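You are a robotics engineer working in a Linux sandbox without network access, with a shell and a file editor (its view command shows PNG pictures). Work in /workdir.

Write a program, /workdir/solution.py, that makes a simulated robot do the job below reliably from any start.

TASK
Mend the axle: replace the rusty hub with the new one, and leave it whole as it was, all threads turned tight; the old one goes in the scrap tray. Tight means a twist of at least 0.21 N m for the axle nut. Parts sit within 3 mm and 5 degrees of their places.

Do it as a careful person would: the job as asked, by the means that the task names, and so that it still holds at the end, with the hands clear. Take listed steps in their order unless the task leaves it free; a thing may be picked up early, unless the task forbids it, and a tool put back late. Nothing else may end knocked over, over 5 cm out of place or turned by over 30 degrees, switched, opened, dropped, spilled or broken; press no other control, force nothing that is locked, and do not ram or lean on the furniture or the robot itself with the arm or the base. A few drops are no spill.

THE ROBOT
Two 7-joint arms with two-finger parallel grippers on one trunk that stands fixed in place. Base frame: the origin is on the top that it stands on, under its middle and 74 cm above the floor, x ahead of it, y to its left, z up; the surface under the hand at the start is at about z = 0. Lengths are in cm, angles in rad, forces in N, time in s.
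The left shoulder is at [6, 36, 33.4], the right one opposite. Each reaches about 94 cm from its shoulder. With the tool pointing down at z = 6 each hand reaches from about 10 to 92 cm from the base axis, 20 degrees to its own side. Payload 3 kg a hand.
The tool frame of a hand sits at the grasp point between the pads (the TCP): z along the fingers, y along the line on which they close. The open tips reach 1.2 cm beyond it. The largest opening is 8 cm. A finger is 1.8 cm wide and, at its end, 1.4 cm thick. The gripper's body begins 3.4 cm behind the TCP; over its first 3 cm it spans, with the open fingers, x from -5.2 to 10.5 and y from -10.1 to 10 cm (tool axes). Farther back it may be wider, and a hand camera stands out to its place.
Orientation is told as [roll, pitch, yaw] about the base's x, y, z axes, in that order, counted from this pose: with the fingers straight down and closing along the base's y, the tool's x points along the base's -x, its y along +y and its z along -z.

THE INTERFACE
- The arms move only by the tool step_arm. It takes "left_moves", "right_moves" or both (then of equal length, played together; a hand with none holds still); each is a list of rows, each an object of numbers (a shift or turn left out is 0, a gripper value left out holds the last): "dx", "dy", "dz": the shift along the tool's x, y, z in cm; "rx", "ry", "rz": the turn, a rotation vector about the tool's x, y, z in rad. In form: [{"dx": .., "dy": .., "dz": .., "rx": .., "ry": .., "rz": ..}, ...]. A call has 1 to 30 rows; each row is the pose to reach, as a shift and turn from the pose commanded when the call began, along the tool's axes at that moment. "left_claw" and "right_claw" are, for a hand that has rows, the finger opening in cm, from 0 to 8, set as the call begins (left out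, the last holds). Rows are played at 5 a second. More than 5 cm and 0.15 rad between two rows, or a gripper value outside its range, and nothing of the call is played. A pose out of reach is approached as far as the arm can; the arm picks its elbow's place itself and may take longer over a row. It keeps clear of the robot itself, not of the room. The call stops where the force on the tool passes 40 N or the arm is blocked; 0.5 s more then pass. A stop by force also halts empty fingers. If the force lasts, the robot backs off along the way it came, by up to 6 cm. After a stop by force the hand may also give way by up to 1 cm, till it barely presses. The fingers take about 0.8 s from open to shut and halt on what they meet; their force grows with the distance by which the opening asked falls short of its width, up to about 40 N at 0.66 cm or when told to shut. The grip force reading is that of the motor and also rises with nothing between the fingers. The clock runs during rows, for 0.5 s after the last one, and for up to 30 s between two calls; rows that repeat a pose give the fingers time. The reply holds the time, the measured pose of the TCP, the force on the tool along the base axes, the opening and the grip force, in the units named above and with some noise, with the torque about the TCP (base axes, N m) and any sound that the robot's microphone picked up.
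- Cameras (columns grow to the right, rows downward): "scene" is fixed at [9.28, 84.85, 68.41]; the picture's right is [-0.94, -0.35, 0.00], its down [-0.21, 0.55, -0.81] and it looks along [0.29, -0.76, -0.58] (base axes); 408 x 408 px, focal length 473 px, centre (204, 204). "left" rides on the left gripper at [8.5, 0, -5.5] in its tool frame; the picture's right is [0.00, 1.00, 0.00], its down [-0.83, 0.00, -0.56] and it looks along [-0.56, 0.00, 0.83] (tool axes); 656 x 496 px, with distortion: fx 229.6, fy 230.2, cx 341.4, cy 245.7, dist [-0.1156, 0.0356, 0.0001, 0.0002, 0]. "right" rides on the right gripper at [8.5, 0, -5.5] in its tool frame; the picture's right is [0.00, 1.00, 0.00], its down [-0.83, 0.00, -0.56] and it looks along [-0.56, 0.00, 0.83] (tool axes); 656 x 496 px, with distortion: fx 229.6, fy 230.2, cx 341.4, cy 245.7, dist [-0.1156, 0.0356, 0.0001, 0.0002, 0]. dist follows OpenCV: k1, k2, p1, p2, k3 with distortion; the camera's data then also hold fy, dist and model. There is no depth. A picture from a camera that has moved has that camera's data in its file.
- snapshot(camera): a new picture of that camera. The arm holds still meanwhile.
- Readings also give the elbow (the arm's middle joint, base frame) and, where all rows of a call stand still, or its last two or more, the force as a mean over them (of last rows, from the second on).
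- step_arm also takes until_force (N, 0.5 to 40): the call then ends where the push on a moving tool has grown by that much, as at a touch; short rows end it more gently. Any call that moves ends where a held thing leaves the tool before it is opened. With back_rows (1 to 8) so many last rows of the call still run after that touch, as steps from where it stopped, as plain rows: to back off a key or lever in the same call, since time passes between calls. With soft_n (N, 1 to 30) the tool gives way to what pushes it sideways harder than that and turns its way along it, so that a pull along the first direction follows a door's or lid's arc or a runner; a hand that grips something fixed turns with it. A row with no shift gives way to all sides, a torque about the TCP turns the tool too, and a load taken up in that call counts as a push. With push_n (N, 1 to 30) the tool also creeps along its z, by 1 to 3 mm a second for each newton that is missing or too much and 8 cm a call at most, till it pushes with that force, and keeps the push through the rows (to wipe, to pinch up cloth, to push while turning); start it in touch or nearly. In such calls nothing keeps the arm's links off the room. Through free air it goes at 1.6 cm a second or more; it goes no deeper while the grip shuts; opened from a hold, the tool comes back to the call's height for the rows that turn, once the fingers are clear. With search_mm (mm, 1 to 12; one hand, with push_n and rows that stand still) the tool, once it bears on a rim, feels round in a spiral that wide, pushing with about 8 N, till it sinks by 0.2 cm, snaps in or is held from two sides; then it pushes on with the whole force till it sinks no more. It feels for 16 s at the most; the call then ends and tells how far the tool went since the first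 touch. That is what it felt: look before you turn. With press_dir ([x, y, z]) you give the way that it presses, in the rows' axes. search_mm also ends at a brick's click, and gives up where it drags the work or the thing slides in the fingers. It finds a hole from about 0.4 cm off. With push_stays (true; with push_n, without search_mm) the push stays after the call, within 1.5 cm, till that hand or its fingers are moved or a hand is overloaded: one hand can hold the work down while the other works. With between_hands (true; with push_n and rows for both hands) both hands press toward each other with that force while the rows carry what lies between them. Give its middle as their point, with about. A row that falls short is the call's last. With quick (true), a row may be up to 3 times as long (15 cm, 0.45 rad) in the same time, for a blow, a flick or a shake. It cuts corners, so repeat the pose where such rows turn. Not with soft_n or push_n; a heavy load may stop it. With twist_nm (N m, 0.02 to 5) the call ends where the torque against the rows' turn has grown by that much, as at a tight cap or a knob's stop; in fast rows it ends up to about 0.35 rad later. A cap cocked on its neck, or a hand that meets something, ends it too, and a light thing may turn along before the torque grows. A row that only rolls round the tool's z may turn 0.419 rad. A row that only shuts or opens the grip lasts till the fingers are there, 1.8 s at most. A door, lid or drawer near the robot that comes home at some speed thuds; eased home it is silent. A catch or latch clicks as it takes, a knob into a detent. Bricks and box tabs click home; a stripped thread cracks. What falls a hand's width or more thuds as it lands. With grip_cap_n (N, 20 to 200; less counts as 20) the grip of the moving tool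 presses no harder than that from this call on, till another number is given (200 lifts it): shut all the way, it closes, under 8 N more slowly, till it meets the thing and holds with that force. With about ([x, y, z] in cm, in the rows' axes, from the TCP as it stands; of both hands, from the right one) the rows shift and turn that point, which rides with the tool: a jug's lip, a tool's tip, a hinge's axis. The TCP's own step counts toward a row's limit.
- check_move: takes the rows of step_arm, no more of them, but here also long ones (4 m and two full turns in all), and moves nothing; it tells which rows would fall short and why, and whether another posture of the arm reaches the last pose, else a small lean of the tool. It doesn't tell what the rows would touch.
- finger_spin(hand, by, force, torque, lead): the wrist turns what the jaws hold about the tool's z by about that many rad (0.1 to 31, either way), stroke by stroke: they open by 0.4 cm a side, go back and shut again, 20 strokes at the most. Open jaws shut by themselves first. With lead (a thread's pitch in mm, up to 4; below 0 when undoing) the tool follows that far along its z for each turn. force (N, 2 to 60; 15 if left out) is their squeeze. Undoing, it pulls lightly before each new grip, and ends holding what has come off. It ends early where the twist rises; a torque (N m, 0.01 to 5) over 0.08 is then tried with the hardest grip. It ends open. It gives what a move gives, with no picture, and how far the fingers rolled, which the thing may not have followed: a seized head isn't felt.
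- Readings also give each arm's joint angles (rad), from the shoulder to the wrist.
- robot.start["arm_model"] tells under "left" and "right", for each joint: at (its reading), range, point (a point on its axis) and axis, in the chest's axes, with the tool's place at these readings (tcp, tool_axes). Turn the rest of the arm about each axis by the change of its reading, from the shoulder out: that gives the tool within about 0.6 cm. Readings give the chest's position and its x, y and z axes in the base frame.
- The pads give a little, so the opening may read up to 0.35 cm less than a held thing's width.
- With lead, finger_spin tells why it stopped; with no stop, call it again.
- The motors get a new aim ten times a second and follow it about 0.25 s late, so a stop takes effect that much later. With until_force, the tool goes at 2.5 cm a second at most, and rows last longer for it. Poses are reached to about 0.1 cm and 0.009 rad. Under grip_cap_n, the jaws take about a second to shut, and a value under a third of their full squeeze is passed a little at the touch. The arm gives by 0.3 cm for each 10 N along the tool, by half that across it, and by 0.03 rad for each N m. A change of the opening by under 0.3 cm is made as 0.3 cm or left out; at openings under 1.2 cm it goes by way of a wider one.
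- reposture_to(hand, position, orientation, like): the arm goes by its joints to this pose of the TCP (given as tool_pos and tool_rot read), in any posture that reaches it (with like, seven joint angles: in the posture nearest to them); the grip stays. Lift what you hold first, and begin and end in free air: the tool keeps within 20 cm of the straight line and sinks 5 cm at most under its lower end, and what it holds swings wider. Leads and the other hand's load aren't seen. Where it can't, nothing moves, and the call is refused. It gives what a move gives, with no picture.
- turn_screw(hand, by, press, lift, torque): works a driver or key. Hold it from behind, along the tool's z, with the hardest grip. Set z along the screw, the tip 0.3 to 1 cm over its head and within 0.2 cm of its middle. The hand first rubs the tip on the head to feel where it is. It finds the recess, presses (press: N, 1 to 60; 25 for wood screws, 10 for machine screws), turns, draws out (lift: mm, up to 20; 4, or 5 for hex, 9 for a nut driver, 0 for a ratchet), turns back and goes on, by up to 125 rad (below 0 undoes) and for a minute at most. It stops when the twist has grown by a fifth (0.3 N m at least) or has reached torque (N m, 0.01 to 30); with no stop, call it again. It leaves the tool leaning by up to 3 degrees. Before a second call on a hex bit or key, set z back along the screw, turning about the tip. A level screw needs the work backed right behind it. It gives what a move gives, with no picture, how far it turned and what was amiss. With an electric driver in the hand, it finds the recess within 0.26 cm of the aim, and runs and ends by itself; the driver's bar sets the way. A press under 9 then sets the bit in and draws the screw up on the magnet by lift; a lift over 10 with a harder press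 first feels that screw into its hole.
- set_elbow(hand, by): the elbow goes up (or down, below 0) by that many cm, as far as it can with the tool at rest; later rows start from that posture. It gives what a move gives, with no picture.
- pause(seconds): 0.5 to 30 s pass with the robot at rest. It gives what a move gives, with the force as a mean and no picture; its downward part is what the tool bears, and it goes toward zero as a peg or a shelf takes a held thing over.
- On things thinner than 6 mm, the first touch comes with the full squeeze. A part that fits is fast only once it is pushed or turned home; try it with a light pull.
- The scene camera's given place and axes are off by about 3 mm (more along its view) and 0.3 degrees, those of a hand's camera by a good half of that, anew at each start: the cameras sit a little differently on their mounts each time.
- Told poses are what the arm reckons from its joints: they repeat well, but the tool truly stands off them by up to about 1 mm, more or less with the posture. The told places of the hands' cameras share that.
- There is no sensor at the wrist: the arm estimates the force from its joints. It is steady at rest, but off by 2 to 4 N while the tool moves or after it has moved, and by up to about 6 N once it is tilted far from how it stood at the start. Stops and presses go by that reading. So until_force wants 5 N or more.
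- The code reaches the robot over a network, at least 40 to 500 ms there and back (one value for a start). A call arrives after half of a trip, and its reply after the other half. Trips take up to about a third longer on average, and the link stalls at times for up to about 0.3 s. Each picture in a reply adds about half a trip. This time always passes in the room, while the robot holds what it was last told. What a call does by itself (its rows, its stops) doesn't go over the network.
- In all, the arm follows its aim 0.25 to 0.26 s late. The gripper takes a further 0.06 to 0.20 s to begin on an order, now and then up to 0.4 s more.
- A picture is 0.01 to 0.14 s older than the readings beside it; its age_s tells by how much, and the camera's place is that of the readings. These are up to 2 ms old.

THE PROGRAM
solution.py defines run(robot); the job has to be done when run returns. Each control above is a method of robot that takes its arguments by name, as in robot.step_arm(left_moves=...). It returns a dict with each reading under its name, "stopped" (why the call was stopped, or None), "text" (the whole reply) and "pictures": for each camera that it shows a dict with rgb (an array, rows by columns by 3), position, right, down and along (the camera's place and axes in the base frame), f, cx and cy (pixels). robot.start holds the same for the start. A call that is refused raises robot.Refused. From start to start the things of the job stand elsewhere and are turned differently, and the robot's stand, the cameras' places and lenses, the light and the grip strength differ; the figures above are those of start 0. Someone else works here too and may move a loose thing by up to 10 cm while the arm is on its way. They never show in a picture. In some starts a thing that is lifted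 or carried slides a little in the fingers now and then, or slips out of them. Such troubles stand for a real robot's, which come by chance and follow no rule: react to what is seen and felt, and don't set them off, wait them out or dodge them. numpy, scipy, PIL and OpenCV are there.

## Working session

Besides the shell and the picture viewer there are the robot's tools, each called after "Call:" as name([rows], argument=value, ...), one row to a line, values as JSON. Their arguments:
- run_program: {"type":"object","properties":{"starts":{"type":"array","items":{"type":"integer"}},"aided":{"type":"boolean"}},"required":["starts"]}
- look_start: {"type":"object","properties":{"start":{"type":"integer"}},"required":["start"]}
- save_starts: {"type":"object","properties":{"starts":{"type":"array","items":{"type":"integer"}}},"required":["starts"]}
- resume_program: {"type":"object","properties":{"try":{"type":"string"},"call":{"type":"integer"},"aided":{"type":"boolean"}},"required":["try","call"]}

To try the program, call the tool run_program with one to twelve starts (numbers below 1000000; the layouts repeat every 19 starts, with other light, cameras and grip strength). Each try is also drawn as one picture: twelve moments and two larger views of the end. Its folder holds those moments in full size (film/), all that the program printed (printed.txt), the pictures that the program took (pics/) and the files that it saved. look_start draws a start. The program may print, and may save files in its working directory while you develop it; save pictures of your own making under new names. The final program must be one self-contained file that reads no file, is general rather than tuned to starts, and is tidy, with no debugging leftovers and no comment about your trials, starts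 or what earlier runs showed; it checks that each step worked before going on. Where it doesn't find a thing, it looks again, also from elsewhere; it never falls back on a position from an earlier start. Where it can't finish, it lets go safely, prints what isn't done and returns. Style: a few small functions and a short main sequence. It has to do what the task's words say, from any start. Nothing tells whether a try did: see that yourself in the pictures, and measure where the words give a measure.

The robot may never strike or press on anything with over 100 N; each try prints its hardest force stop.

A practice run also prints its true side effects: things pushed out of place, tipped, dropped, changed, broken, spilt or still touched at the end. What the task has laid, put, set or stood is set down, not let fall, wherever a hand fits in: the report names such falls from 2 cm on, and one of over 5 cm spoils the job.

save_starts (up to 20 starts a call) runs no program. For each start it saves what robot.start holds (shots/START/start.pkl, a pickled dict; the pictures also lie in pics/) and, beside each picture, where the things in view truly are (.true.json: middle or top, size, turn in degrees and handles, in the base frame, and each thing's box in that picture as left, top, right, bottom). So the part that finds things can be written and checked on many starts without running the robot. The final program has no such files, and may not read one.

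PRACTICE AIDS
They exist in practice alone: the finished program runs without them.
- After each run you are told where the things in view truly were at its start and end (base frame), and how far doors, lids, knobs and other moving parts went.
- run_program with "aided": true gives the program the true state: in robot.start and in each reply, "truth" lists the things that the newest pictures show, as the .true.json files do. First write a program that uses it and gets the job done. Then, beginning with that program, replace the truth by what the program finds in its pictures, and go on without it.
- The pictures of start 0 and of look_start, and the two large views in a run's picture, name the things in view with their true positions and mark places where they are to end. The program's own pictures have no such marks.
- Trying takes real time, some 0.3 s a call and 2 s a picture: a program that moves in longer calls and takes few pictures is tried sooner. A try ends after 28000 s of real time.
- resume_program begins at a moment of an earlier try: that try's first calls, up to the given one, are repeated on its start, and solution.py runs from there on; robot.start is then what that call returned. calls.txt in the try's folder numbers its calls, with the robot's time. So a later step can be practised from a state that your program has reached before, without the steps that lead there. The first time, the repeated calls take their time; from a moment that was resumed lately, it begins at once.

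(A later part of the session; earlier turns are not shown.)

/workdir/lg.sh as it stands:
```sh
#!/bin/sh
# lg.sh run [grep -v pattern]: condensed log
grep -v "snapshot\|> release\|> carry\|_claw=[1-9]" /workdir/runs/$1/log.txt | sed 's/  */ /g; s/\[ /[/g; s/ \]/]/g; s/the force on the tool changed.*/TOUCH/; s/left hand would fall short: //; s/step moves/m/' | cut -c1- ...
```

Call:
run_program(starts=[220,221], aided=false)

```text
start 220: the program ran to its end; ended at 2016 s after 376 calls; force stops 0; side effects: none; picture: runs/049_start220/film.png
truly, at the start (base frame, cm): new hub middle [32.0, 32.1, 2.6], turned 7.0 degrees; dust cap middle [35.0, 14.0, 13.7], turned -90.0 degrees; rusty hub middle [35.0, 14.0, 8.8], turned -90.0 degrees; scrap tray top [24.1, -15.2, 0.4], turned -120.0 degrees; wheel hub leaflet middle [58.5, 48.4, 13.3], turned -89.0 degrees; rust loosener can middle [68.0, -29.0, 11.0], turned -110.0 degrees; brake cleaner can middle [69.0, -38.0, 9.8], turned -78.0 degrees
truly, at the end (base frame, cm): new hub middle [35.0, 14.0, 8.8], turned 88.0 degrees; dust cap middle [35.0, 14.0, 13.7], turned -58.0 degrees; rusty hub middle [24.3, -15.3, 3.0], turned -147.0 degrees; scrap tray top [24.1, -15.2, 0.4], turned -120.0 degrees; scrap tray middle [24.1, -15.2, 1.8], turned -120.0 degrees; wheel hub leaflet middle [58.5, 48.4, 13.3], turned -89.0 degrees
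spacer: it is no longer there
The axle is mended.

start 221: the program ran to its end; ended at 751 s after 229 calls; force stops 0; side effects: none; picture: runs/049_start221/film.png
truly, at the start (base frame, cm): new hub middle [38.2, 48.4, 2.6], turned 155.0 degrees; dust cap middle [35.0, 14.0, 13.7], turned -90.0 degrees; rusty hub middle [35.0, 14.0, 8.8], turned -90.0 degrees; scrap tray top [22.5, -9.5, 0.4], turned -84.0 degrees; wheel hub leaflet middle [60.0, 42.1, 13.3], turned -92.0 degrees; rust loosener can middle [68.0, -29.0, 11.0], turned -110.0 degrees
truly, at the end (base frame, cm): new hub middle [35.0, 14.0, 8.8], turned 0.0 degrees; dust cap middle [35.0, 14.0, 13.7], turned -79.0 degrees; rusty hub middle [22.5, -9.2, 3.0], turned -56.0 degrees; scrap tray middle [22.5, -9.5, 1.8], turned -84.0 degrees; wheel hub leaflet middle [60.0, 42.1, 13.3], turned -92.0 degrees
The axle is mended.
```

```bash
cd /workdir && ./lg.sh 049_start220 200 | awk '/> put_on new hub/{p=1} p' | head -150
```

```text
141 446.0 > put_on new hub 
141 446.0 > take new hub at [31.41 32.12 3.01] yaw 7 tilt 0
142 451.9 stepR moves=24 [33.08 -58.5 47.22] [0. 0.02 -0.65] F [2. -1. 1.] op 7.99 q [-0.7 -0.6 -0. 2.3 -0. 1.5 -0.] 
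143 453.0 stepR moves=3 [32.03 -59.94 48.08] [0. 0. -0.69] F [1. -0. 0.] op 7.99 
146 459.6 m=24 [34.57 39.66 21.13] [-0. 0.44 -0.78] F [-2. 2. 2.] op 7.99 q [0.2 -0.4 -0.1 2.8 -0.4 1.1 -0.5] 
147 463.4 m=16 [31.43 32.09 8.85] [-0.01 0.65 -1.45] F [-2. 2. 1.] op 7.99 q [0.3 -0. 0.1 2.9 -0.8 0.8 -0.3] 
148 463.4 measure new hub True m=0.71 at [31.84 32.31 2.7] yaw 7 tilt 0
149 464.8 m=2 [31.84 32.34 8.54] [0. 0.65 -1.44] F [-2. 4. 2.] op 7.99 
150 467.4 m=10 force=8 [31.89 32.27 4.87] [0. 0.65 -1.44] F [-3. 2. 3.] op 7.99 
151 467.4 measure new hub True m=0.79 at [31.83 32.29 2.68] yaw 7 tilt 0
152 468.9 m=2 [31.87 32.27 4.87] [0. 0.65 -1.45] F [-2. 3. 1.] op 7.99 
153 470.6 m=1 _claw=0 [31.89 32.25 4.87] [0. 0.65 -1.46] F [-2. 2. 2.] op 5.18 
154 471.7 m=3 [31.82 32.28 6.38] [0. 0.65 -1.45] F [-2. 5. -10.] op 5.18 
154 471.7 > slide_on new hub 
156 477.5 m=24 [34.78 14.01 21.36] [-0. 0.65 -0.04] F [-1. 1. -11.] op 5.18 q [0.3 -0. 0.2 2.4 0.3 1.4 0.3] 
157 477.5 grip new hub True e=0.83 change [0. 0.04 0.02 0. -0. -0.01] at [34.74 13.99 19.15] yaw 88 tilt 0
157 477.5 axle [34.79 13.97 0.07] [0. 0.01 -0.] 
158 478.7 m=2 [34.86 14.02 20.69] [-0.01 0.66 -0.04] F [-3. 2. -12.] op 5.18 
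159 484.1 m=24 force=8 [34.85 13.99 13.62] [-0. 0.66 -0.04] F [-4. 3. -12.] op 5.18 q [0.3 0.2 0.2 2.4 0.3 1.2 0.3] 
160 486.8 m=11 force=8 [34.85 13.97 11.11] [-0. 0.66 -0.04] F [-3. 4. -10.] op 5.18 TOUCH
162 490.1 m=9 [34.79 14.03 18.59] [-0. 0.66 -0.04] F [-0. 2. 1.] op 6.8 
162 490.1 > check new hub 
163 490.1 measure new hub True m=0.66 at [34.75 13.96 8.89] yaw 88 tilt 0
163 490.1 < put_on new hub True at [34.75 13.96 8.89] yaw 88 tilt 0 cpu 21
163 490.1 > put_on spacer 
163 490.1 > take spacer at [59.4 -5.87 0.37] yaw -11 tilt 0
166 497.4 m=24 [57.45 -4.13 5.26] [0. 0.05 -1.26] F [-0. 3. 0.] op 6.41 q [0.4 0.8 0.3 1.7 -0.3 0.7 -0.4] 
167 499.0 m=5 [59.47 -5.85 4.1] [0. 0. -1.38] F [-1. 2. 1.] op 6.41 
168 499.0 measure spacer False m=0.00 at [59.4 -5.87 0.37] yaw -11 tilt 0
168 499.0 SETBACK it is no longer there
168 499.0 > recover spacer 
170 501.1 m=2 [59.46 -5.82 4.57] [0. 0. -1.38] F [-2. 3. 2.] op 7.99 
170 501.1 > check spacer 
171 501.1 measure spacer False m=0.00 at [59.4 -5.87 0.37] yaw -11 tilt 0
171 501.1 > find spacer 
173 506.0 m=20 [57.82 -7.78 26.02] [-0. 0.6 -2.26] F [-2. 3. 2.] op 7.99 q [0.6 0.5 0.3 1.5 -0.8 1.3 -1.1] 
175 513.4 m=24 [50.01 48.57 40.75] [-0.01 0.19 -0.26] F [-2. 2. 1.] op 7.99 q [-0.1 -0.2 -0.2 2.1 -0.1 1.4 -0.5] 
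176 517.2 m=16 [31.84 59.97 47.94] [0. -0. 0.7] F [-2. 2. 1.] op 7.99 q [-0.4 -0.7 -0.3 2.3 -0.2 1.5 0.1] 
178 522.8 stepR moves=24 [61. -22.42 26.53] [-0. 0. -0.37] F [-1. -1. -0.] op 7.99 q [-0.2 0.1 0.5 2.1 -0.1 0.9 0.7] 
179 526.3 stepR moves=15 [61.09 -9.73 9.26] [0. 0. -0.29] F [-0. -1. 1.] op 7.99 q [0. 0.6 0.4 2. -0.4 0.7 1.] 
182 529.0 stepR moves=9 [61.64 -13.17 9.26] [-0. -0. 0.6] F [1. -0. 1.] op 7.99 
183 530.3 set_R by=20 [61.66 -13.14 9.31] [-0. -0. 0.6] F [0. -1. 1.] op 7.99 q [0.2 0.5 0.2 2. -0.2 0.6 -0.1] 
186 534.6 stepR moves=17 [64.95 -11.03 9.72] [0.01 0. 2.51] F [1. -2. -0.] op 7.99 q [-0.1 0.7 0.6 1.8 -0.5 0.8 -1.8] 
187 535.7 stepR moves=3 force=8 [64.95 -11.07 9.19] [0.01 0. 2.5] F [1. -0. 0.] op 7.99 
188 535.7 refines [65. -11. 0.] 0.78/0 0.23/90 0.25/90 0.25/90 0.30/90 0.78/0 0.80/0 0.80/0 => 1.00 [65.23 -11.09 0.49] 3
188 535.7 < find spacer None at [65.23 -11.09 0.49] yaw 157 tilt 0 cpu 26
188 535.7 > put_on spacer 
188 535.7 > take spacer at [65.23 -11.09 0.49] yaw 157 tilt 0
191 543.7 stepR moves=20 [65.28 -11.13 10.08] [0.01 0. 0.39] F [1. 0. 0.] op 6.41 q [0.2 0.6 0.2 1.8 -0.1 0.7 0.1] 
192 547.3 stepR moves=15 force=8 [65.2 -11.04 4.17] [0.01 0. 0.4] F [-0. -0. 0.] op 6.41 q [0.3 0.7 0.2 1.8 -0.2 0.6 0.1] 
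193 547.3 measure spacer True m=0.75 at [65.32 -11.07 0.45] yaw 157 tilt 0
194 548.5 stepR moves=2 [65.28 -11.1 4.08] [0.01 0. 0.4] F [-0. -0. -1.] op 6.41 
195 550.7 stepR moves=8 force=8 [65.34 -11.1 1.36] [0.01 0. 0.4] F [0. -0. 1.] op 6.41 
196 550.7 measure spacer True m=0.74 at [65.34 -11.05 0.46] yaw 157 tilt 0
197 552.6 stepR moves=1 _claw=0 [65.34 -11.1 1.37] [0.01 0. 0.39] F [-0. -0. 1.] op 3.49 
198 553.8 stepR moves=3 [65.33 -11.08 2.86] [0.01 0. 0.39] F [1. -1. 1.] op 3.49 
198 553.8 > set_down spacer 
200 559.3 stepR moves=20 [59.55 4.49 2.81] [-0. 0. 0.98] F [0. -1. -0.] op 3.49 q [0.4 0.8 0.3 1.7 -0.3 0.7 -0.1] 
201 559.3 grip spacer True e=0.73 change [-0.06 0.02 -0.04 0. -0. 0.] at [59.55 4.58 1.95] yaw -169 tilt 1
202 560.5 stepR moves=2 [59.49 4.42 2.5] [-0. 0. 0.98] F [0. -0. -0.] op 3.49 
203 563.0 stepR moves=14 force=8 [59.54 4.47 1.37] [-0. 0. 0.98] F [-1. -1. 1.] op 3.49 q [0.4 0.9 0.2 1.7 -0.3 0.7 -0.1] TOUCH
205 565.7 stepR moves=5 [59.51 4.4 4.4] [-0. 0. 0.98] F [-1. -2. 0.] op 5.11 
205 565.7 > check spacer 
206 565.7 measure spacer True m=0.76 at [59.51 4.57 0.41] yaw -169 tilt 0
206 565.7 < put_on spacer False at [59.51 4.57 0.41] yaw -169 tilt 0 cpu 28
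206 565.7 > put_on spacer 
206 565.7 > take spacer at [59.51 4.57 0.41] yaw -169 tilt 0
207 571.5 stepR moves=24 [54.01 -44.06 34.23] [0. -0. 0.] F [1. -3. -0.] op 5.11 q [-0.2 -0.2 -0. 2.3 0. 1.1 -0.2] 
208 576.5 stepR moves=22 [32.13 -60.05 48.03] [-0. 0. -0.7] F [-0. -1. 1.] op 5.11 q [-0.5 -0.7 -0.2 2.3 -0.1 1.5 0.1] 
211 583.2 m=24 [60.15 23.41 32.42] [0. 0.29 -0.28] F [-2. 4. -0.] op 6.41 q [0.1 0.2 0.1 1.8 -0. 1.4 -0.] 
212 588.0 m=21 [59.4 4.65 3.99] [0. 0.38 -0.59] F [-1. 3. 0.] op 6.41 q [0.4 0.8 0.2 1.5 -0.2 1.2 0.] 
213 588.0 measure spacer True m=0.81 at [59.28 4.4 0.4] yaw -169 tilt 0
214 589.2 m=2 [59.2 4.43 3.99] [0. 0.38 -0.59] F [-1. 2. 2.] op 6.41 
215 591.3 m=7 force=8 [59.16 4.44 1.51] [0. 0.38 -0.59] F [-4. 2. 2.] op 6.41 
216 591.3 measure spacer True m=0.67 at [59.3 4.4 0.4] yaw -169 tilt 0
217 592.5 m=2 [59.24 4.42 1.53] [0. 0.38 -0.59] F [-4. 3. 2.] op 6.41 
218 594.2 m=1 _claw=0 [59.23 4.41 1.53] [0. 0.38 -0.59] F [-4. 3. 2.] op 3.49 
219 595.4 m=3 [59.22 4.45 3.01] [-0. 0.38 -0.59] F [-2. 4. 1.] op 3.49 
219 595.4 > set_down spacer 
221 599.1 m=11 [57.4 -2.93 3.01] [-0. 0.38 -0.59] F [-2. 6. -1.] op 3.49 
222 599.1 grip spacer True e=0.76 change [-0. -0.06 -0.03 -0.01 -0. -0.] at [57.42 -3.01 1.9] yaw -169 tilt 1
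223 600.3 m=2 [57.56 -2.9 2.78] [-0.01 0.39 -0.59] F [-2. 4. 1.] op 3.49 
224 603.1 m=14 force=8 [57.57 -2.94 1.53] [-0.01 0.38 -0.59] F [-1. 1. 1.] op 3.49 q [0.5 1. 0.2 1.4 -0.2 1.2 0.1] TOUCH
226 605.9 m=5 [57.53 -2.92 4.06] [-0.01 0.38 -0.59] F [-0. 3. 1.] op 5.11 
226 605.9 > check spacer 
227 605.9 measure spacer True m=0.82 at [57.55 -2.98 0.4] yaw -169 tilt 0
227 605.9 < put_on spacer False at [57.55 -2.98 0.4] yaw -169 tilt 0 cpu 30
227 605.9 > put_on spacer 
227 605.9 > take spacer at [57.55 -2.98 0.4] yaw -169 tilt 0
230 609.1 m=6 [57.5 -2.94 4.13] [-0. 0. -0.99] F [-0. 2. 1.] op 6.41 
231 609.1 measure spacer True m=0.78 at [57.56 -2.96 0.37] yaw -169 tilt 0
232 610.4 m=2 [57.51 -2.94 4.] [-0.01 0. -0.99] F [-0. 2. 2.] op 6.41 
233 612.5 m=8 force=8 [57.59 -2.92 1.25] [-0.01 0. -0.99] F [-2. 4. 2.] op 6.41 
234 612.5 measure spacer True m=0.82 at [57.6 -3.01 0.35] yaw -169 tilt 0
235 613.8 m=2 [57.53 -3. 1.28] [-0.01 0. -0.98] F [-2. 4. 3.] op 6.41 
236 615.5 m=1 _claw=0 [57.58 -3.05 1.25] [0. 0. -0.98] F [-2. 4. 3.] op 3.46 
237 616.6 m=3 [57.52 -3.02 2.76] [0. 0. -0.98] F [-2. 4. -1.] op 3.46 
237 616.6 > slide_on spacer 
239 622.2 m=24 [36.24 12.8 18.32] [-0.01 0. -0.65] F [-1. 1. 1.] op 3.46 q [0.3 -0.2 0.4 2.8 0.2 0.6 -0.1] 
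240 623.8 m=5 [34.72 13.99 17.93] [-0.01 -0. -0.62] F [-1. 2. 3.] op 3.46 
241 623.8 grip spacer True e=0.75 change [-0.02 -0.1 0.01 -0. -0.01 0.] at [34.75 13.91 16.99] yaw -148 tilt 1
241 623.8 axle [34.8 14.07 0.04] [0.01 0.09 -0.03] 
242 625.1 m=2 [34.75 14.17 17.18] [-0.01 0.01 -0.61] F [-2. 2. 1.] op 3.46 
243 629.1 m=18 force=8 [34.84 14.13 12.65] [-0.01 0.01 -0.61] F [-1. 1. 3.] op 3.42 q [0.3 -0.1 0.4 2.8 0.1 0.4 -0.1] TOUCH
245 632.3 m=7 [34.8 14.14 18.63] [-0.01 0.01 -0.61] F [-2. 4. 2.] op 5.04 
245 632.3 > check spacer 
246 632.3 measure spacer True m=0.63 at [34.82 14.07 11.68] yaw -148 tilt 0
246 632.3 < put_on spacer True at [34.82 14.07 11.68] yaw -148 tilt 0 cpu 30
246 632.3 > put_on nut 
246 632.3 > take nut at [47.94 -14.96 0.6] yaw -86 tilt 0
249 638.3 m=20 [47.97 -14.96 4.44] [-0. 0. -0.98] F [-2. 4. 1.] op 5.83 q [0.6 0.8 0.3 1.7 -0.4 0.7 0.1] 
250 638.3 measure nut True m=0.92 at [47.97 -14.97 0.59] yaw -87 tilt 0
251 640.8 m=8 force=8 [47.98 -14.91 1.33] [-0. 0. -0.98] F [-1. 3. 3.] op 5.83 
252 640.8 measure nut True m=0.87 at [47.97 -14.96 0.62] yaw -86 tilt 0
253 642.2 m=1 _claw=0 [47.98 -14.92 1.34] [-0. 0. -0.98] F [-1. 3. 3.] op 2.95 
254 643.4 m=3 [47.98 -14.94 2.81] [-0. 0. -0.98] F [-1. 4. 2.] op 2.95 
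254 643.4 > slide_on nut 
256 649.0 m=24 [36.91 11.1 17.55] [-0.01 0. -0.52] F [-1. 2. -0.] op 2.95 q [0.3 -0.2 0.4 2.7 0.1 0.6 0.1] 
257 651.3 m=8 [34.8 14.06 17.93] [0. 0. -0.46] F [-2. 3. 1.] op 2.95 
258 651.3 grip nut True e=0.90 change [0.02 -0.01 0.02 0. -0.01 0.] at [34.79 14.01 17.2] yaw -57 tilt 0
258 651.3 axle [34.79 14.04 0.02] [-0.02 -0.02 -0.01] 
259 652.6 m=2 [34.78 14.08 17.22] [0. 0.01 -0.45] F [-0. 2. 1.] op 2.95 
260 655.4 m=12 force=8 [34.78 14.11 14.55] [0. 0.01 -0.45] F [-1. 2. 0.] op 2.95 TOUCH
261 723.5 fing by=25 orque=0.4 [35. 13.99 14.] [-0. -0. 2.33] F [-2. 1. 1.] op 4.57 q [0.7 -0.1 -0.1 2.8 -0. 0.4 -3.3] fingers rolled: 19.199 
262 724.5 m=2 [35.01 14. 14.12] [-0. -0. 2.33] F [-2. 1. 1.] op 4.57 
263 790.0 fing by=25 orque=0.4 [35. 14.01 13.65] [0. -0.01 2.32] F [-4. 3. 1.] op 4.57 q [0.7 -0.1 -0.1 2.8 -0. 0.4 -3.3] fingers rolled: 15.708 
264 790.9 m=2 [34.99 14. 14.12] [0. -0.01 2.32] F [-2. 2. 2.] op 4.57 
265 816.8 fing by=25 orque=0.4 [35.06 14.04 14.05] [-0. -0. -2.66] F [-3. 3. 2.] op 4.54 q [0.6 -0.1 0.1 2.8 0. 0.4 -2.] fingers rolled: 2.356 the twist at the wrist rose to the torque asked for
267 820.0 m=7 [34.96 13.99 18.54] [-0. -0. -2.66] F [-1. 2. 2.] op 6.16 
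267 820.0 > check nut 
268 820.0 measure nut True m=0.60 at [34.85 14.09 12.68] yaw 0 tilt 0
268 820.0 < put_on nut False at [34.85 14.09 12.68] yaw 0 tilt 0 cpu 32
268 820.0 > put_on nut 
268 820.0 > take nut at [34.85 14.09 12.68] yaw 0 tilt 0
271 826.2 m=19 [34.93 14.07 18.41] [0. 0. -0.52] F [-0. 3. 1.] op 5.76 q [0.3 -0.3 0.4 2.8 0.2 0.6 -0.] 
272 826.2 axle [34.81 14.06 0.02] [0.02 0.02 -0.] 
272 826.2 measure nut True m=0.69 at [34.79 14.08 12.9] yaw -4 tilt 0
273 827.6 m=2 [34.82 14.03 18.63] [0. 0. -0.59] F [-1. 1. 0.] op 5.76 
274 830.8 m=13 force=8 [34.78 14.05 13.66] [0. 0. -0.59] F [-2. 3. 2.] op 5.76 q [0.3 -0.1 0.4 2.8 0.1 0.4 -0.] 
275 830.8 axle [34.81 14.07 0.] [0. 0. -0.01] 
275 830.8 measure nut True m=0.76 at [34.75 14.09 12.94] yaw -2 tilt 0
276 832.2 m=2 [34.78 14.05 13.67] [0. 0. -0.55] F [-1. 2. 0.] op 5.76 
278 895.5 fing by=-25 [34.98 14.06 13.97] [0.01 0. 1.89] F [0. 3. 1.] op 4.57 q [-0.5 -0.3 1.2 2.8 0.7 0.6 2.1] fingers rolled: -11.886 
279 957.5 fing by=-25 [34.99 14. 14.32] [-0. 0.01 1.91] F [-1. 3. 0.] op 4.57 q [-0.4 -0.4 1.2 2.8 0.7 0.6 2.1] fingers rolled: -12.566 
280 1019.3 fing by=-25 [34.98 14.04 14.65] [0. -0. 1.93] F [-1. 3. 1.] op 4.54 q [-0.5 -0.4 1.3 2.8 0.7 0.6 2.1] fingers rolled: -12.566 
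281 1020.8 m=1 _claw=0 [34.98 14.04 14.65] [0. -0. 1.93] F [-1. 3. 1.] op 2.95 
282 1022.0 m=10 force=8 [34.98 14.04 14.64] [0. -0.01 1.93] F [1. 3. 0.] op 2.95 TOUCH
284 1041.3 fing by=-25 [35. 13.97 15.23] [0. -0.01 1.76] F [-1. 3. -1.] op 2.95 q [-0.4 -0.4 1.2 2.8 0.7 0.6 1.9] fingers rolled: -2.967 it has come off its thread and is still held
285 1043.5 m=8 [35.02 13.94 16.2] [0. -0.01 1.76] F [-1. 4. -1.] op 2.95 
286 1044.6 m=3 [34.96 13.94 17.93] [0. -0.01 1.76] F [-2. 2. -2.] op 2.95 
```

```bash
cd /workdir && ./lg.sh 049_start220 200 | awk '/^ *286 /{p=1} p' | grep "fing\|nut\|axle" | cut -c1-190; echo; for r in runs/04[5679]_start*; do [ -f $r/log.txt ] && echo $r $(grep "< put_on nut" $r/log.txt | sed 's/  */ /g; s/\[ /[/g; s/ \]/]/g' | awk '{print $6, $10}' | tr '\n' ' '); done
```

```text
286 1044.6 > slide_on nut 
289 1048.5 grip nut True e=0.89 change [0.05 -0.03 0.14 0. -0.01 -0.01] at [34.79 13.99 17.03] yaw 35 tilt 1
289 1048.5 axle [34.8 13.96 -0.01] [-0. -0.1 -0.01] 
292 1121.7 fing by=25 orque=0.4 [34.97 14.06 14.17] [0.01 -0. 2.33] F [-0. 3. 2.] op 4.54 q [0.7 -0.1 -0. 2.8 0. 0.5 -3.3] fingers rolled: 19.722 
294 1188.9 fing by=25 orque=0.4 [34.99 14.02 13.76] [0.01 -0.01 2.32] F [-1. 1. 1.] op 4.57 q [0.7 -0.1 -0.1 2.8 -0. 0.4 -3.3] fingers rolled: 15.708 
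296 1215.5 fing by=25 orque=0.4 [34.95 13.93 14.02] [-0.01 -0.01 -2.14] F [1. 4. 1.] op 4.57 q [0.5 -0.1 0.2 2.8 0.1 0.5 -1.5] fingers rolled: 1.937 the twist at the wrist rose to the torque
298 1218.4 > check nut 
299 1218.4 measure nut True m=0.72 at [34.87 13.9 12.48] yaw 28 tilt 0
299 1218.4 < put_on nut False at [34.87 13.9 12.48] yaw 28 tilt 0 cpu 33
299 1218.4 > put_on nut 
299 1218.4 > take nut at [34.87 13.9 12.48] yaw 28 tilt 0
303 1222.8 axle [34.83 14.11 -0.01] [0.03 0.15 0.] 
303 1222.8 measure nut True m=0.65 at [34.95 14.04 12.66] yaw 36 tilt 0
306 1227.6 axle [34.83 14.09 -0.02] [0. -0.02 -0.01] 
306 1227.6 measure nut True m=0.71 at [34.81 14.09 12.91] yaw 28 tilt 0
309 1305.2 fing by=-25 [34.98 14.03 14.02] [0.01 -0. 1.92] F [-3. 2. 2.] op 4.57 q [-0.5 -0.4 1.3 2.8 0.7 0.6 2.1] fingers rolled: -15.551 
310 1368.0 fing by=-25 [34.98 13.99 14.31] [-0. 0.01 1.76] F [-1. 3. 0.] op 4.57 q [-0.2 -0.3 1. 2.8 0.5 0.5 2.1] fingers rolled: -12.392 
311 1430.1 fing by=-25 [34.97 13.99 14.57] [-0.01 -0.01 1.77] F [-3. 2. 1.] op 4.57 q [-0.3 -0.3 1.1 2.8 0.5 0.5 2.1] fingers rolled: -12.566 
315 1437.2 > slide_on nut 
319 1442.2 grip nut True e=0.86 change [0.09 0.06 0.15 -0. -0.01 -0.] at [34.69 14.14 16.9] yaw 102 tilt 1
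319 1442.2 axle [34.81 13.94 -0.02] [-0.02 -0.15 -0.] 
322 1514.8 fing by=25 orque=0.4 [35.01 14.01 14.11] [-0. -0.01 2.28] F [-2. 2. 2.] op 4.57 q [0.7 -0.1 -0. 2.8 -0. 0.5 -3.3] fingers rolled: 19.897 
324 1581.3 fing by=25 orque=0.4 [35.01 13.95 13.64] [0. 0.01 2.28] F [-2. 2. 2.] op 4.57 q [0.7 -0.1 -0.1 2.8 -0. 0.4 -3.3] fingers rolled: 15.708 
326 1607.7 fing by=25 orque=0.4 [34.95 13.95 13.99] [0. -0.01 -2.01] F [1. 4. 2.] op 4.54 q [0.5 -0.1 0.2 2.8 0.1 0.4 -1.4] fingers rolled: 1.937 the twist at the wrist rose to the torque as
328 1610.7 > check nut 
329 1610.7 measure nut True m=0.61 at [34.82 13.91 12.61] yaw -16 tilt 0
329 1610.7 < put_on nut False at [34.82 13.91 12.61] yaw -16 tilt 0 cpu 35
329 1610.7 > put_on nut 
329 1610.7 > take nut at [34.82 13.91 12.61] yaw -16 tilt 0
333 1613.6 axle [34.96 14.14 -0.03] [0.14 0.2 -0.01] 
333 1613.6 measure nut True m=0.70 at [34.94 14.08 12.77] yaw -24 tilt 0
336 1618.4 axle [34.98 14.14 -0.04] [0.02 0. -0.01] 
336 1618.4 measure nut True m=0.66 at [34.95 14.21 12.95] yaw -26 tilt 0
339 1683.2 fing by=-25 [35. 13.96 14.09] [-0.01 0. 1.83] F [-1. 2. 1.] op 4.54 q [-0.4 -0.3 1.2 2.8 0.6 0.5 2.1] fingers rolled: -13.282 
340 1745.0 fing by=-25 [34.99 14.02 14.38] [0. -0.01 1.85] F [-0. 3. 1.] op 4.54 q [-0.4 -0.3 1.2 2.8 0.6 0.6 2.1] fingers rolled: -12.566 
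341 1805.0 fing by=-25 [34.99 13.99 15.13] [0. 0. 1.85] F [-3. 3. 1.] op 2.95 q [-0.4 -0.4 1.2 2.8 0.7 0.6 2.] fingers rolled: -12.566 it has come off its thread and is still held
343 1808.3 > slide_on nut 
347 1813.6 grip nut True e=0.88 change [0.09 -0.02 0.08 -0. -0.02 -0.01] at [34.88 14.07 17.02] yaw 101 tilt 1
347 1813.6 axle [34.82 13.95 -0.04] [-0.16 -0.19 -0.] 
350 1887.1 fing by=25 orque=0.4 [35. 14.01 14.17] [0. -0.01 2.25] F [-1. 2. 2.] op 4.57 q [0.7 -0.1 -0.1 2.8 -0. 0.5 -3.4] fingers rolled: 19.897 
352 1953.7 fing by=25 orque=0.4 [34.99 14. 13.87] [-0. -0.01 2.25] F [-2. 3. 2.] op 4.57 q [0.7 -0.1 -0.1 2.8 -0. 0.4 -3.4] fingers rolled: 15.708 
354 1980.3 fing by=25 orque=0.4 [35.05 14.09 13.9] [-0.01 0.01 -2.03] F [-1. 2. 3.] op 4.54 q [0.5 -0.1 0.1 2.8 0. 0.4 -1.4] fingers rolled: 1.937 the twist at the wrist rose to the torque a
356 1983.3 > check nut 
357 1983.3 measure nut True m=0.69 at [34.82 13.94 12.69] yaw -18 tilt 0
357 1983.3 < put_on nut True at [34.82 13.94 12.69] yaw -18 tilt 0 cpu 36
369 2002.5 axle [34.81 14.05 -0.04] [-0.01 0.1 0.01] 

runs/045_start153 True 13.]
runs/045_start154 True 12.94]
runs/045_start156 True 13.03]
runs/045_start157 True 13.09]
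runs/045_start162 True 12.99]
runs/045_start164 True 13.08]
runs/045_start165 True 13.02]
runs/045_start166 True 13.04]
runs/045_start167 True 13.02]
runs/045_start168
runs/045_start169 True 12.96]
runs/045_start170 True 13.07]
runs/046_start152 True 13.02]
runs/046_start155 True 13.06]
runs/046_start158 True 13.06]
runs/046_start159 True 13.04]
runs/046_start160 True 13.08]
runs/046_start161 True 13.05]
runs/046_start163 True 13.19]
runs/046_start176 True 13.]
runs/046_start183 True 13.12]
runs/046_start185 True 13.06]
runs/046_start187 True 12.97]
runs/046_start188 True 13.03]
runs/047_start200 True 13.05]
runs/047_start201 True 13.09]
runs/047_start202 True 13.12]
runs/047_start203 True 13.03]
runs/047_start204 True 13.08]
runs/047_start205 True 13.]
runs/047_start206 True 12.94]
runs/047_start207 True 13.08]
runs/047_start208 True 13.02]
runs/047_start209 True 13.11]
runs/047_start210 True 13.09]
runs/047_start211 True 13.09]
runs/049_start220 False 12.68] False 12.48] False 12.61] True 12.69]
runs/049_start221 True 13.09]
```

```bash
cd /workdir && cat src/a_see.py; cat dev/u.py dev/ed.py
```

```text
"""Mend the axle: strip it, scrap the rusty hub and build it up again on the new one.

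One arm works at a time, guided by its own camera. Lengths are in cm, angles in rad.
A pose is a 4 x 4 matrix; a part's own frame has its origin in the middle of its underside.
"""
from collections import namedtuple
from contextlib import suppress
from itertools import islice, product, repeat

import cv2
import numpy as np
from scipy import ndimage
from scipy.optimize import least_squares
from scipy.spatial.transform import Rotation

UP = np.array([0.0, 0.0, 1.0])


class Setback(Exception):
    """A step did not work and can be tried again."""


class GiveUp(Exception):
    """The job cannot be finished."""


# ---------------------------------------------------------------- poses

def pose(position=(0, 0, 0), turn=(0, 0, 0)):
    """The pose with this position and rotation vector."""
    matrix = np.eye(4)
    matrix[:3, :3] = Rotation.from_rotvec(turn).as_matrix()
    matrix[:3, 3] = position
    return matrix


def tool_pose(position, yaw, lean=0.0, roll=0.0):
    """A pose of the hand; a lean raises the camera's side."""
    matrix = pose(position)
    matrix[:3, :3] = Rotation.from_euler("xyz", [roll, lean, yaw]).as_matrix() * [-1, 1, -1]
    return matrix


def shifted(matrix, shift):
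    return pose(shift) @ matrix


def difference(start, end):
    """The shift and the rotation vector from one pose to the other."""
    turn = Rotation.from_matrix(end[:3, :3] @ start[:3, :3].T).as_rotvec()
    return np.r_[end[:3, 3] - start[:3, 3], turn]


def blend(start, end, share):
    """The pose that lies this share of the way from start to end."""
    change = share * difference(np.eye(4), np.linalg.inv(start) @ end)
    return start @ pose(change[:3], change[3:])


def moved(matrix, points):
    return np.asarray(points) @ matrix[:3, :3].T + matrix[:3, 3]


def heading(vector):
    return np.arctan2(vector[1], vector[0])


def lying(place):
    """Whether a thing's axis is nearer to level than to plumb."""
    return abs(place[2, 2]) < 0.5


def wrapped(angle, period=2 * np.pi):
    return (angle + period / 2) % period - period / 2


def grid(*axes):
    return np.stack(np.meshgrid(*axes, indexing="ij"), -1).reshape(-1, len(axes))


def ring(radius, z, angles, sides=0):
    """Points on a circle, or on a polygon with a flat that far out along x."""
    if sides:
        radius = radius / np.cos(wrapped(angles, 2 * np.pi / sides))
    return np.c_[radius * np.cos(angles), radius * np.sin(angles), np.full(len(angles), z)]


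def around(count):
    return (np.arange(count) + 0.5) * 2 * np.pi / count


# ---------------------------------------------------------------- the things

# Solids and rims are round, or have so many sides; they may lie off the axis, or be longer at both ends along y.
Solid = namedtuple("Solid", "radius low high sides at longer bore", defaults=[0, (0, 0), 0, -np.inf])
Rim = namedtuple("Rim", "radius z sides at longer", defaults=[0, (0, 0), 0])
Shape = namedtuple("Shape", "solids rims colour skin period")

STUDS = grid([-3.54, 3.54], [-3.54, 3.54])
HUB_SOLIDS = ([Solid(2.6, 0, 5.2), Solid(3.0, 0, 1.8), Solid(6.1, 1.8, 2.6)]
              + [Solid(0.55, 2.6, 4.4, at=at) for at in STUDS])
HUB_RIMS = ([Rim(6.1, 2.6), Rim(6.1, 1.8), Rim(3.0, 0), Rim(1.25, 0)] + [Rim(r, 5.2) for r in (2.6, 2.22, 1.85, 1.25)]
            + [Rim(r, z, at=at) for r, z in ((0.55, 4.4), (0.9, 1.62)) for at in STUDS])
SHAPES = {
    "axle": Shape([Solid(7.5, 0, 0.8, 4, longer=1), Solid(7.4, 4.2, 4.9), Solid(2.0, 0, 6.2), Solid(1.2, 0, 10.6),
                   Solid(1.0, 0, 13.3), Solid(0.42, 0, 15.2)],
                  [Rim(7.5, 0.8, 4, longer=1), Rim(7.4, 4.93), Rim(2.0, 6.2)], None, None, np.pi),
    "rusty hub": Shape(HUB_SOLIDS, HUB_RIMS, "rust", Rim(4.4, 2.6), np.pi / 2),
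    "new hub": Shape(HUB_SOLIDS, HUB_RIMS, "grey", Rim(4.0, 2.6), np.pi / 2),
    "spacer": Shape([Solid(1.8, 0, 0.9)], [Rim(1.8, 0), Rim(1.8, 0.9), Rim(1.07, 0.9)],
                    "grey", Rim(1.4, 0.45), 0),
    "nut": Shape([Solid(1.5, 0, 1.3, 6)], [Rim(1.5, 0.1, 6), Rim(1.5, 1.3, 6), Rim(1.0, 0), Rim(1.0, 1.4)],
                 "yellow", Rim(1.25, 0.7), np.pi / 3),
    "cap": Shape([Solid(2.35, 0, 3.9), Solid(2.2, 0, 4.27)],
                 [Rim(2.12, 0.03), Rim(2.2, 4.27), Rim(2.55, 0.35), Rim(2.35, 3.9)], "grey", Rim(1.2, 2.15), 0),
    "tray": Shape([Solid(9.5, 0, 0.4, 4), Solid(9.5, 0, 3.5, 4, bore=9.1)], [Rim(9.5, 3.5, 4)],
                  "yellow", Rim(8.5, 2.0, 4), np.pi / 2),
}


def rim_points(rim, angles):
    points = ring(rim.radius, rim.z, angles, rim.sides)
    return points + np.r_[rim.at, 0] + np.sign(points) * [0, rim.longer, 0]


def corners(solid, margin=0, headroom=0):
    """Points round both ends of a solid."""
    return np.vstack([rim_points(Rim(solid.radius + margin, z, solid.sides, solid.at, solid.longer), around(24))
                      for z in (solid.low, solid.high + headroom)])


def skin_of(name, place):
    """Points at which a thing shows its colour."""
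    return moved(place, rim_points(SHAPES[name].skin, around(8)))


def distance_to(things, points):
    """How far each point lies outside the nearest of these things (below 0: inside)."""
    nearest = np.full(points.shape[:-1], np.inf)
    for name, place in things.items():
        x, y, z = np.moveaxis(moved(np.linalg.inv(place), points), -1, 0)
        for solid in SHAPES[name].solids:
            across = x - solid.at[0], np.maximum(abs(y - solid.at[1]) - solid.longer, 0)
            out = np.hypot(*across)
            if solid.sides:
                out = out * np.cos(wrapped(heading(across), 2 * np.pi / solid.sides))
            out = np.maximum(out - solid.radius, solid.bore - out)
            over = np.maximum(solid.low - z, z - solid.high)
            gap = np.where((out > 0) & (over > 0), np.hypot(out, over), np.maximum(out, over))
            nearest = np.minimum(nearest, gap)
    return nearest


def unhidden(points, eye, things):
    """Which of the points the eye sees past these things."""
    towards = (eye - points) / np.linalg.norm(eye - points, axis=1, keepdims=True)
    return (distance_to(things, points[:, None] + towards[:, None] * np.geomspace(0.2, 12, 20)[:, None]) > -0.04).all(1)


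def outline(name, things, eye, spacing, gleams=(-0.5, 0, 0.5)):
    """Pairs of close points along those edges of a thing that the eye sees, in the thing's frame.

    The cap's wall shows by its flanks. A lying cap shows by its two ends and by gleams, a lying nut by its corners.
    """
    shape, place, pairs = SHAPES[name], things[name], []
    for rim in shape.rims[:2] if name == "cap" and lying(place) else shape.rims:
        angles = around(12 * int(np.clip(rim.radius / spacing / 2, 1, 6)))
        pairs.append(np.stack([rim_points(rim, angles + d) for d in (0, 0.01)], 1))
    wall, seen_from = shape.solids[0], moved(np.linalg.inv(place), eye)
    if name == "cap" and np.hypot(*seen_from[:2]) > 2 * wall.radius:
        flank = np.arccos(wall.radius / np.hypot(*seen_from[:2]))
        angles = heading(seen_from) + np.r_[-flank, flank, gleams * int(lying(place))]
        for z in np.arange(wall.low + 0.8, wall.high, spacing):
            pairs.append(np.stack([ring(wall.radius, z + d, angles) for d in (0, 0.02)], 1))
    if name == "nut" and lying(place):
        pairs += [np.stack([ring(wall.radius, z + d, around(6), 6) for d in (0, 0.02)], 1) for z in (0.4, 0.7, 1.0)]
    pairs = np.concatenate(pairs)
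    return pairs[unhidden(moved(place, pairs[:, 0]), eye, things)]


# ---------------------------------------------------------------- pictures

class View:
    """A picture of the hand's camera, with its colours and edges."""

    def __init__(self, picture, opening, mount, white):
        self.picture, self.opening, self.mount = picture, opening, mount
        self.eye = np.array(picture["position"])
        self.axes = np.array([picture["right"], picture["down"], picture["along"]])
        rgb = picture["rgb"].astype(np.float32) / np.float32(white)
        red, green, blue = cv2.split(cv2.GaussianBlur(rgb, (0, 0), 1.0) + 4)
        warmth = (red - blue) / (red + blue)
        table = (warmth < -0.08) & (warmth > -0.45) & (blue > green) & (green > 1.08 * red)
        self.layers = {"table": table, "grey": ~table & (abs(warmth) < 0.22),
                       "rust": (warmth > 0.22) & (2 * green < red + blue),
                       "yellow": (warmth > 0.22) & (2 * green >= red + blue)}
        self.layers["hollow"] = self.layers["grey"] & (green < 0.9 * np.median(green[:300]))
        self.tone = cv2.GaussianBlur(np.sqrt(rgb), (0, 0), 0.8)
        du, dv = (cv2.Scharr(self.tone, -1, *order, scale=1 / 32) for order in ((1, 0), (0, 1)))
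        uu, vv, uv = (cv2.GaussianBlur(p.sum(2), (0, 0), 1.0) for p in (du * du, dv * dv, du * dv))
        self.slant = ((uu - vv + 2j * uv) / (uu + vv + 0.15)).astype(np.complex64)

    def project(self, points, mount=None):
        """The pixels of these points, and whether they are in the picture and clear of the hand."""
        mount = self.mount if mount is None else mount
        x, y, depth = np.moveaxis(moved(pose(mount[:3], mount[3:]), (points - self.eye) @ self.axes.T), -1, 0)
        x, y = x / np.maximum(depth, 0.1), y / np.maximum(depth, 0.1)
        lens, square = self.picture, x * x + y * y
        k1, k2, p1, p2, k3 = lens["dist"]
        gain = 1 + square * (k1 + square * (k2 + square * k3))
        u = lens["f"] * (x * gain + 2 * p1 * x * y + p2 * (square + 2 * x * x)) + lens["cx"]
        v = lens["fy"] * (y * gain + 2 * p2 * x * y + p1 * (square + 2 * y * y)) + lens["cy"]
        rows, columns = self.slant.shape
        inner, outer = (self.opening / 2 - 0.2) / 10.8, (self.opening / 2 + 1.9) * (0.075 + 0.11 * y)
        hand = (y > 0.68) | ((y > 0.22) & (abs(x) > inner) & (abs(x) < outer + 0.25 * (y - 0.22)))
        shown = (depth > 1) & (square < 4) & (u > 2) & (u < columns - 3) & (v > 2) & (v < rows - 3) & ~hand
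        return u + 1j * v, shown

    def read(self, layer, points):
        """A layer's values at these points, and where they are known."""
        pixels, shown = self.project(points)
        pixels = np.where(shown, pixels + 0.5 + 0.5j, 0)
        return layer[pixels.imag.astype(int), pixels.real.astype(int)] * shown, shown

    def edge_match(self, pairs):
        """Near 1 where the picture has an edge along a pair of points, around 0 elsewhere."""
        along = np.diff(self.project(pairs)[0])[..., 0]
        slant, shown = self.read(self.slant, pairs[..., 0, :])
        return -(slant * np.exp(-2j * np.angle(along))).real, shown

    def edges_near(self, pairs, reach):
        """The strongest edge across each pair: which pairs have one, its pixel and its normal."""
        pixels, shown = self.project(pairs)
        normals = 1j * np.exp(1j * np.angle(pixels[:, 1] - pixels[:, 0]))
        steps = np.arange(-reach - 0.5, reach + 0.6, 0.25)
        line = pixels[:, :1] + normals[:, None] * steps
        tones = np.stack([ndimage.map_coordinates(channel, [line.imag, line.real], order=1, mode="nearest")
                          for channel in cv2.split(self.tone)], -1)
        rise = ndimage.gaussian_filter1d(np.linalg.norm(tones[:, 4:] - tones[:, :-4], axis=2), 1.5, mode="nearest")
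        best = rise.argmax(1)
        found = shown[:, 0] & (best > 0) & (best < rise.shape[1] - 1) & (rise.max(1) > 0.3)
        return found, (pixels[:, 0] + normals * steps[2:-2][best])[found], normals[found]


def share(readings):
    """The mean of what several views read, along the last axis; what is mostly unseen counts less."""
    total = sum(values.sum(-1) for values, _ in readings)
    count = sum(shown.sum(-1) for _, shown in readings)
    return total / np.maximum(count, 0.6 * readings[0][1].shape[-1] * min(len(readings), 2) + 1e-9)


def colour_share(name, place, views, shifts=np.zeros(3), colour=None):
    """How much of a thing at this place, or shifted from it, shows this colour, or else its own."""
    skin = skin_of(name, place) + shifts[..., None, :]
    if name == "cap":  # its sides mirror the table
        skin = skin + 1.9 * UP
    return share([view.read(view.layers[colour or SHAPES[name].colour], skin) for view in views])


def side_match(name, place, views):
    """A small gain or loss by the marks that tell a part's ends apart.

    These are the new hub's brass studs or their heads, the cap's hollow mouth and the nut's dark lower corners.
    """
    signs, top = [0.0], SHAPES[name].solids[-1].high
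    for view, (z, outward) in product(views, ((0, -1), (top, 1))):
        eye = moved(np.linalg.inv(place), view.eye) - z * UP
        if outward * eye[2] < 0.2 * np.linalg.norm(eye):
            continue
        if name == "new hub":
            brass, shown = view.read(view.layers["yellow"], moved(place, np.c_[STUDS, np.full(4, 2.7 + 1.1 * outward)]))
            signs.extend((3.5 + 0.5 * outward) * (brass[shown] - 0.5))
        if name == "cap":
            hollow, shown = view.read(view.layers["hollow"], moved(place, ring(1.2, z, around(8))))
            signs.extend(outward * (1 - 2.0 * hollow[shown]))
        if name == "nut":
            corner, face = (view.read(view.tone[..., 0], moved(place, ring(r, z, around(6))))[0] for r in (1.58, 1.25))
            signs.extend(outward * np.clip(6 * (corner - 0.8 * face) / (face + 1e-6), -1, 1))
    return 0.15 * np.mean(signs)


def edge_share(name, things, views, shifts=np.zeros(3), least=20):
    """How well the pictures show the outline of a thing at its place, or shifted from it.

    It counts for less where fewer than least points of it are seen in a picture.
    """
    outlines = [moved(things[name], outline(name, things, view.eye, 0.5)) for view in views]
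    readings = [view.edge_match(pairs + shifts[..., None, None, :]) for view, pairs in zip(views, outlines)]
    count = sum(shown.sum(-1) for _, shown in readings)
    return sum(values.sum(-1) for values, _ in readings) / np.maximum(count, least * len(views))


def shows_through(name, place, others, views):
    """How well the pictures show those edges of the other things that a thing at this place would hide."""
    values = [np.zeros(5 * len(views))]
    for view, other in product(views, others):
        pairs = moved(others[other], outline(other, others, view.eye, 0.2, ()))
        match, shown = view.edge_match(pairs[~unhidden(pairs[:, 0], view.eye, {name: place})])
        values.append(match[shown])
    return np.concatenate(values).mean()


def fit(names, things, views, spread, mount_spread=None, reaches=(4, 2.5, 1.5, 1.5)):
    """Move the named things as one till their edges lie on those in the pictures.

    spread says how far off they may be: across their axis, along it and in tilt. With mount_spread
    the camera's mount is corrected as well. Edges are sought within reaches, in pixels. Returns the new places.
    """
    first, mount, (across, along, tilt) = things[names[0]], views[0].mount, spread
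    scales = np.r_[across, across, along, tilt, tilt, 0.1 * bool(SHAPES[names[0]].period), mount_spread or []]
    relative = {name: np.linalg.inv(first) @ things[name] for name in names}
    start, values = mount.copy(), np.zeros(len(scales))

    def state(values):
        change = values * scales
        return first @ pose(change[:3], change[3:6]), start + change[6:] if mount_spread else start

    def misfit(values):
        place, mounted = state(values)
        gaps = [((view.project(moved(place, points), mounted)[0] - pixels) / normals).real
                for view, points, pixels, normals in sightings]
        gaps = np.concatenate(gaps)
        return np.r_[np.sign(gaps) * np.sqrt(np.log1p((gaps / max(0.5, reach / 8)) ** 2)) * 0.5, values]

    places = {name: things[name] for name in names}
    for reach in reaches:
        sightings = []
        for view in views:
            pairs = np.concatenate([moved(relative[name], outline(name, things | places, view.eye, 0.2, ()))
                                    for name in names])
            found, pixels, normals = view.edges_near(moved(places[names[0]], pairs), reach)
            sightings.append((view, pairs[found, 0], pixels, normals))
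        values = least_squares(misfit, values, max_nfev=12).x
        place, mount[:] = state(values)
        places = {name: place @ relative[name] for name in names}
    return places


def best_shift(name, things, views, shifts):
    """The thing's place, shifted to where its outline matches best."""
    return shifted(things[name], shifts[edge_share(name, things, views, shifts).argmax()])


def best_turn(name, things, views):
    """The thing's place, turned about its own axis to where its outline matches best."""
    period = SHAPES[name].period
    turns = [things[name] @ pose(turn=angle * UP) for angle in np.arange(-period / 2, period / 2, 0.05)]
    return max(turns, key=lambda turn: edge_share(name, things | {name: turn}, views, least=500), default=things[name])


def matches(name, rest, spots, views):
    """How well the pictures show a thing that lies in this way, at each of the spots."""
    colour, scores = colour_share(name, rest, views, spots), np.zeros(len(spots))
    likely = np.argsort(-colour)[:min(3000, max(1, np.sum(colour > 0.4)))]
    eyes = [view.eye - spots[0] if np.ptp(spots[:, 0]) < 10 else 100 * UP for view in views]
    readings = [view.edge_match(moved(rest, outline(name, {name: rest}, eye, 0.7)) + spots[likely, None, None])
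                for view, eye in zip(views, eyes)]
    scores[likely] = share(readings) * np.minimum(colour[likely] / 0.7, 1)
    return scores


def search(name, rests, spots, views):
    """The best place among the spots for each of these ways to lie, the likeliest first."""
    scores = np.array([matches(name, rest, spots, views) for rest in rests])
    return [shifted(rests[way], spots[scores[way].argmax()]) for way in np.argsort(-scores.max(1))]


class Room:
    """Where the table is bare, and what else stands on it.

    Space is empty above every point behind which some picture shows the table or a known thing.
    Unseen space counts as taken off the table, and beside and behind bulky things, which may overhang.
    """

    CORNER, SIZE, TALL = np.array([-8, -55, 0]), (92, 140, 54), 29

    def __init__(self, views, things):
        cells = grid(*map(np.arange, self.SIZE)) + self.CORNER
        empty = np.any([view.read(self.open_ground(view, things), cells)[0] for view in views], 0).reshape(self.SIZE)
        empty[..., self.TALL:] = True
        heights, table = empty.argmax(2), np.zeros(self.SIZE[:2], np.uint8)
        cv2.fillConvexPoly(table, cv2.convexHull(cv2.findNonZero(np.uint8(heights == 0))), 1)
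        inner = ndimage.binary_erosion(table, iterations=2)
        covered = ndimage.binary_opening(inner & (heights > 0))
        heights = np.where(ndimage.distance_transform_edt(1 - table) > 7, 36, heights * covered)
        patches, levels = ndimage.label(heights == self.TALL)[0], np.arange(self.SIZE[2])
        bulky = (patches > 0) & (np.bincount(patches.ravel())[patches] > 350)
        overhang = ndimage.binary_dilation(bulky, np.ones((11, 17)), origin=(-5, 0))[..., None] & ~empty & (levels > 12)
        self.gaps = ndimage.distance_transform_edt((levels >= heights[..., None]) & ~overhang)
        self.bare = ndimage.distance_transform_edt(inner & ~covered)

    @staticmethod
    def open_ground(view, things):
        ground = cv2.morphologyEx(np.uint8(view.layers["table"]), cv2.MORPH_OPEN, np.ones((5, 5)))
        for name, place in things.items():
            for solid in SHAPES[name].solids:
                pixels, shown = view.project(moved(place, corners(solid, 1.2, 2)))
                if shown.any():
                    cv2.fillConvexPoly(ground, cv2.convexHull(np.int32(np.c_[pixels.real, pixels.imag][shown])), 1)
        return ground

    def gap(self, points):
        """The distance from these points to the nearest obstacle."""
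        return ndimage.map_coordinates(self.gaps, np.moveaxis(points - self.CORNER, -1, 0), order=1, mode="nearest")

    def in_sight(self, points, eye):
        """Whether the eye sees these points well clear of all obstacles."""
        rays = points[..., None, :] + np.linspace(0, 0.8, 16)[:, None] * (eye - points)[..., None, :]
        return self.gap(rays).min(-1) > 2

    def bare_around(self, points):
        """How far the table is bare around these points."""
        return ndimage.map_coordinates(self.bare, (points - self.CORNER)[:, :2].T, order=1)
import sys,pickle,glob,time,types
exec(''.join(open(f'/workdir/src/{n}.py').read() for n in ('a_see','b_move','c_bench','d_job')))
np.set_printoptions(precision=2,suppress=True,linewidth=200)
def load(f): return pickle.load(open(f,'rb'))
def shot(f,mount=None):
    d=load(f); p=dict(d['pic'],rgb=cv2.imdecode(d['png'],1)); d['view']=View(p,d['opening'],d['mount'] if mount is None else mount,d['white']); return d
_rooms={}
def fakejob(run,n):
    fs=sorted(glob.glob(f'/workdir/runs/{run}/v*.pkl')); d=shot(f'/workdir/runs/{run}/v{n:03d}.pkl')
    st=load('/workdir/shots/0/start.pkl'); j=Job(types.SimpleNamespace(start=st)); j.bench.update(d['things']); j.held,j.grip=d['held'],d['grip']
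    h=j.hand=j.hands[d.get('side')=='right']; h.aimed=h.pose=d['tool']; h.opening=d['opening']; h.joints=np.r_[np.zeros(6),h.twist_at(h.pose)]; h.mount=d['mount']
    if run not in _rooms: _rooms[run]=Room([shot(f)['view'] for f in fs[:5]],shot(fs[5])['things'])
    j.bench.room=_rooms[run]; return j,d
NM = {'dust cap': 'cap', 'axle nut': 'nut', 'thrust spacer': 'spacer', 'rusty hub': 'rusty hub', 'new hub': 'new hub', 'scrap tray': 'tray'}
def truth(d,name): return next((t for t in d['truth'] or [] if NM.get(t['name'])==name and 'centre' in t),None)
def draw(view,things,names,box=None,sc=3,gain=.75,out=640):
    im=view.picture['rgb'][...,::-1]; pts=[np.zeros(0,complex)]
    for n in names:
        px,sh=view.project(moved(things[n],outline(n,things,view.eye,.25))[:,0]); pts.append(px[sh])
    px=np.concatenate(pts)
    if box is None:
        c=px.mean() if len(px) else 340+240j; h=int(320/sc); box=(int(c.real)-h,int(c.imag)-h,2*h)
    x0,y0,w=box; sc=out/w; M=np.float32([[sc,0,-(x0-.5)*sc-.5],[0,sc,-(y0-.5)*sc-.5]])
    im=cv2.warpAffine((255*(im/255.)**gain).astype(np.uint8),M,(out,out),flags=cv2.INTER_CUBIC)
    for p in px: cv2.circle(im,(int((M[0]@[p.real,p.imag,1])*16),int((M[1]@[p.real,p.imag,1])*16)),12,(0,255,0),-1,cv2.LINE_AA,4)
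    return im
def sheet(ims,cols,f='/workdir/v/m.png',sc=1):
    ims=list(ims)
    while len(ims)%cols: ims.append(np.zeros_like(ims[0]))
    im=np.vstack([np.hstack(ims[i:i+cols]) for i in range(0,len(ims),cols)]); cv2.imwrite(f,cv2.resize(im,None,fx=sc,fy=sc,interpolation=cv2.INTER_AREA))
def label(im,t): cv2.putText(im,t,(4,14),0,.5,(0,255,255),1); return im
def sub(f,a,b):
    s=open(f).read(); assert s.count(a)==1,(f,a,s.count(a)); open(f,'w').write(s.replace(a,b))
def between_(f,a,b,new):
    s=open(f).read(); i=s.index(a); k=s.index(b,i); open(f,'w').write(s[:i]+new+s[k:])
B='/workdir/src/b_move.py'; C='/workdir/src/c_bench.py'; D='/workdir/src/d_job.py'; A='/workdir/src/a_see.py'; Z='/workdir/src/z_debug.py'
```

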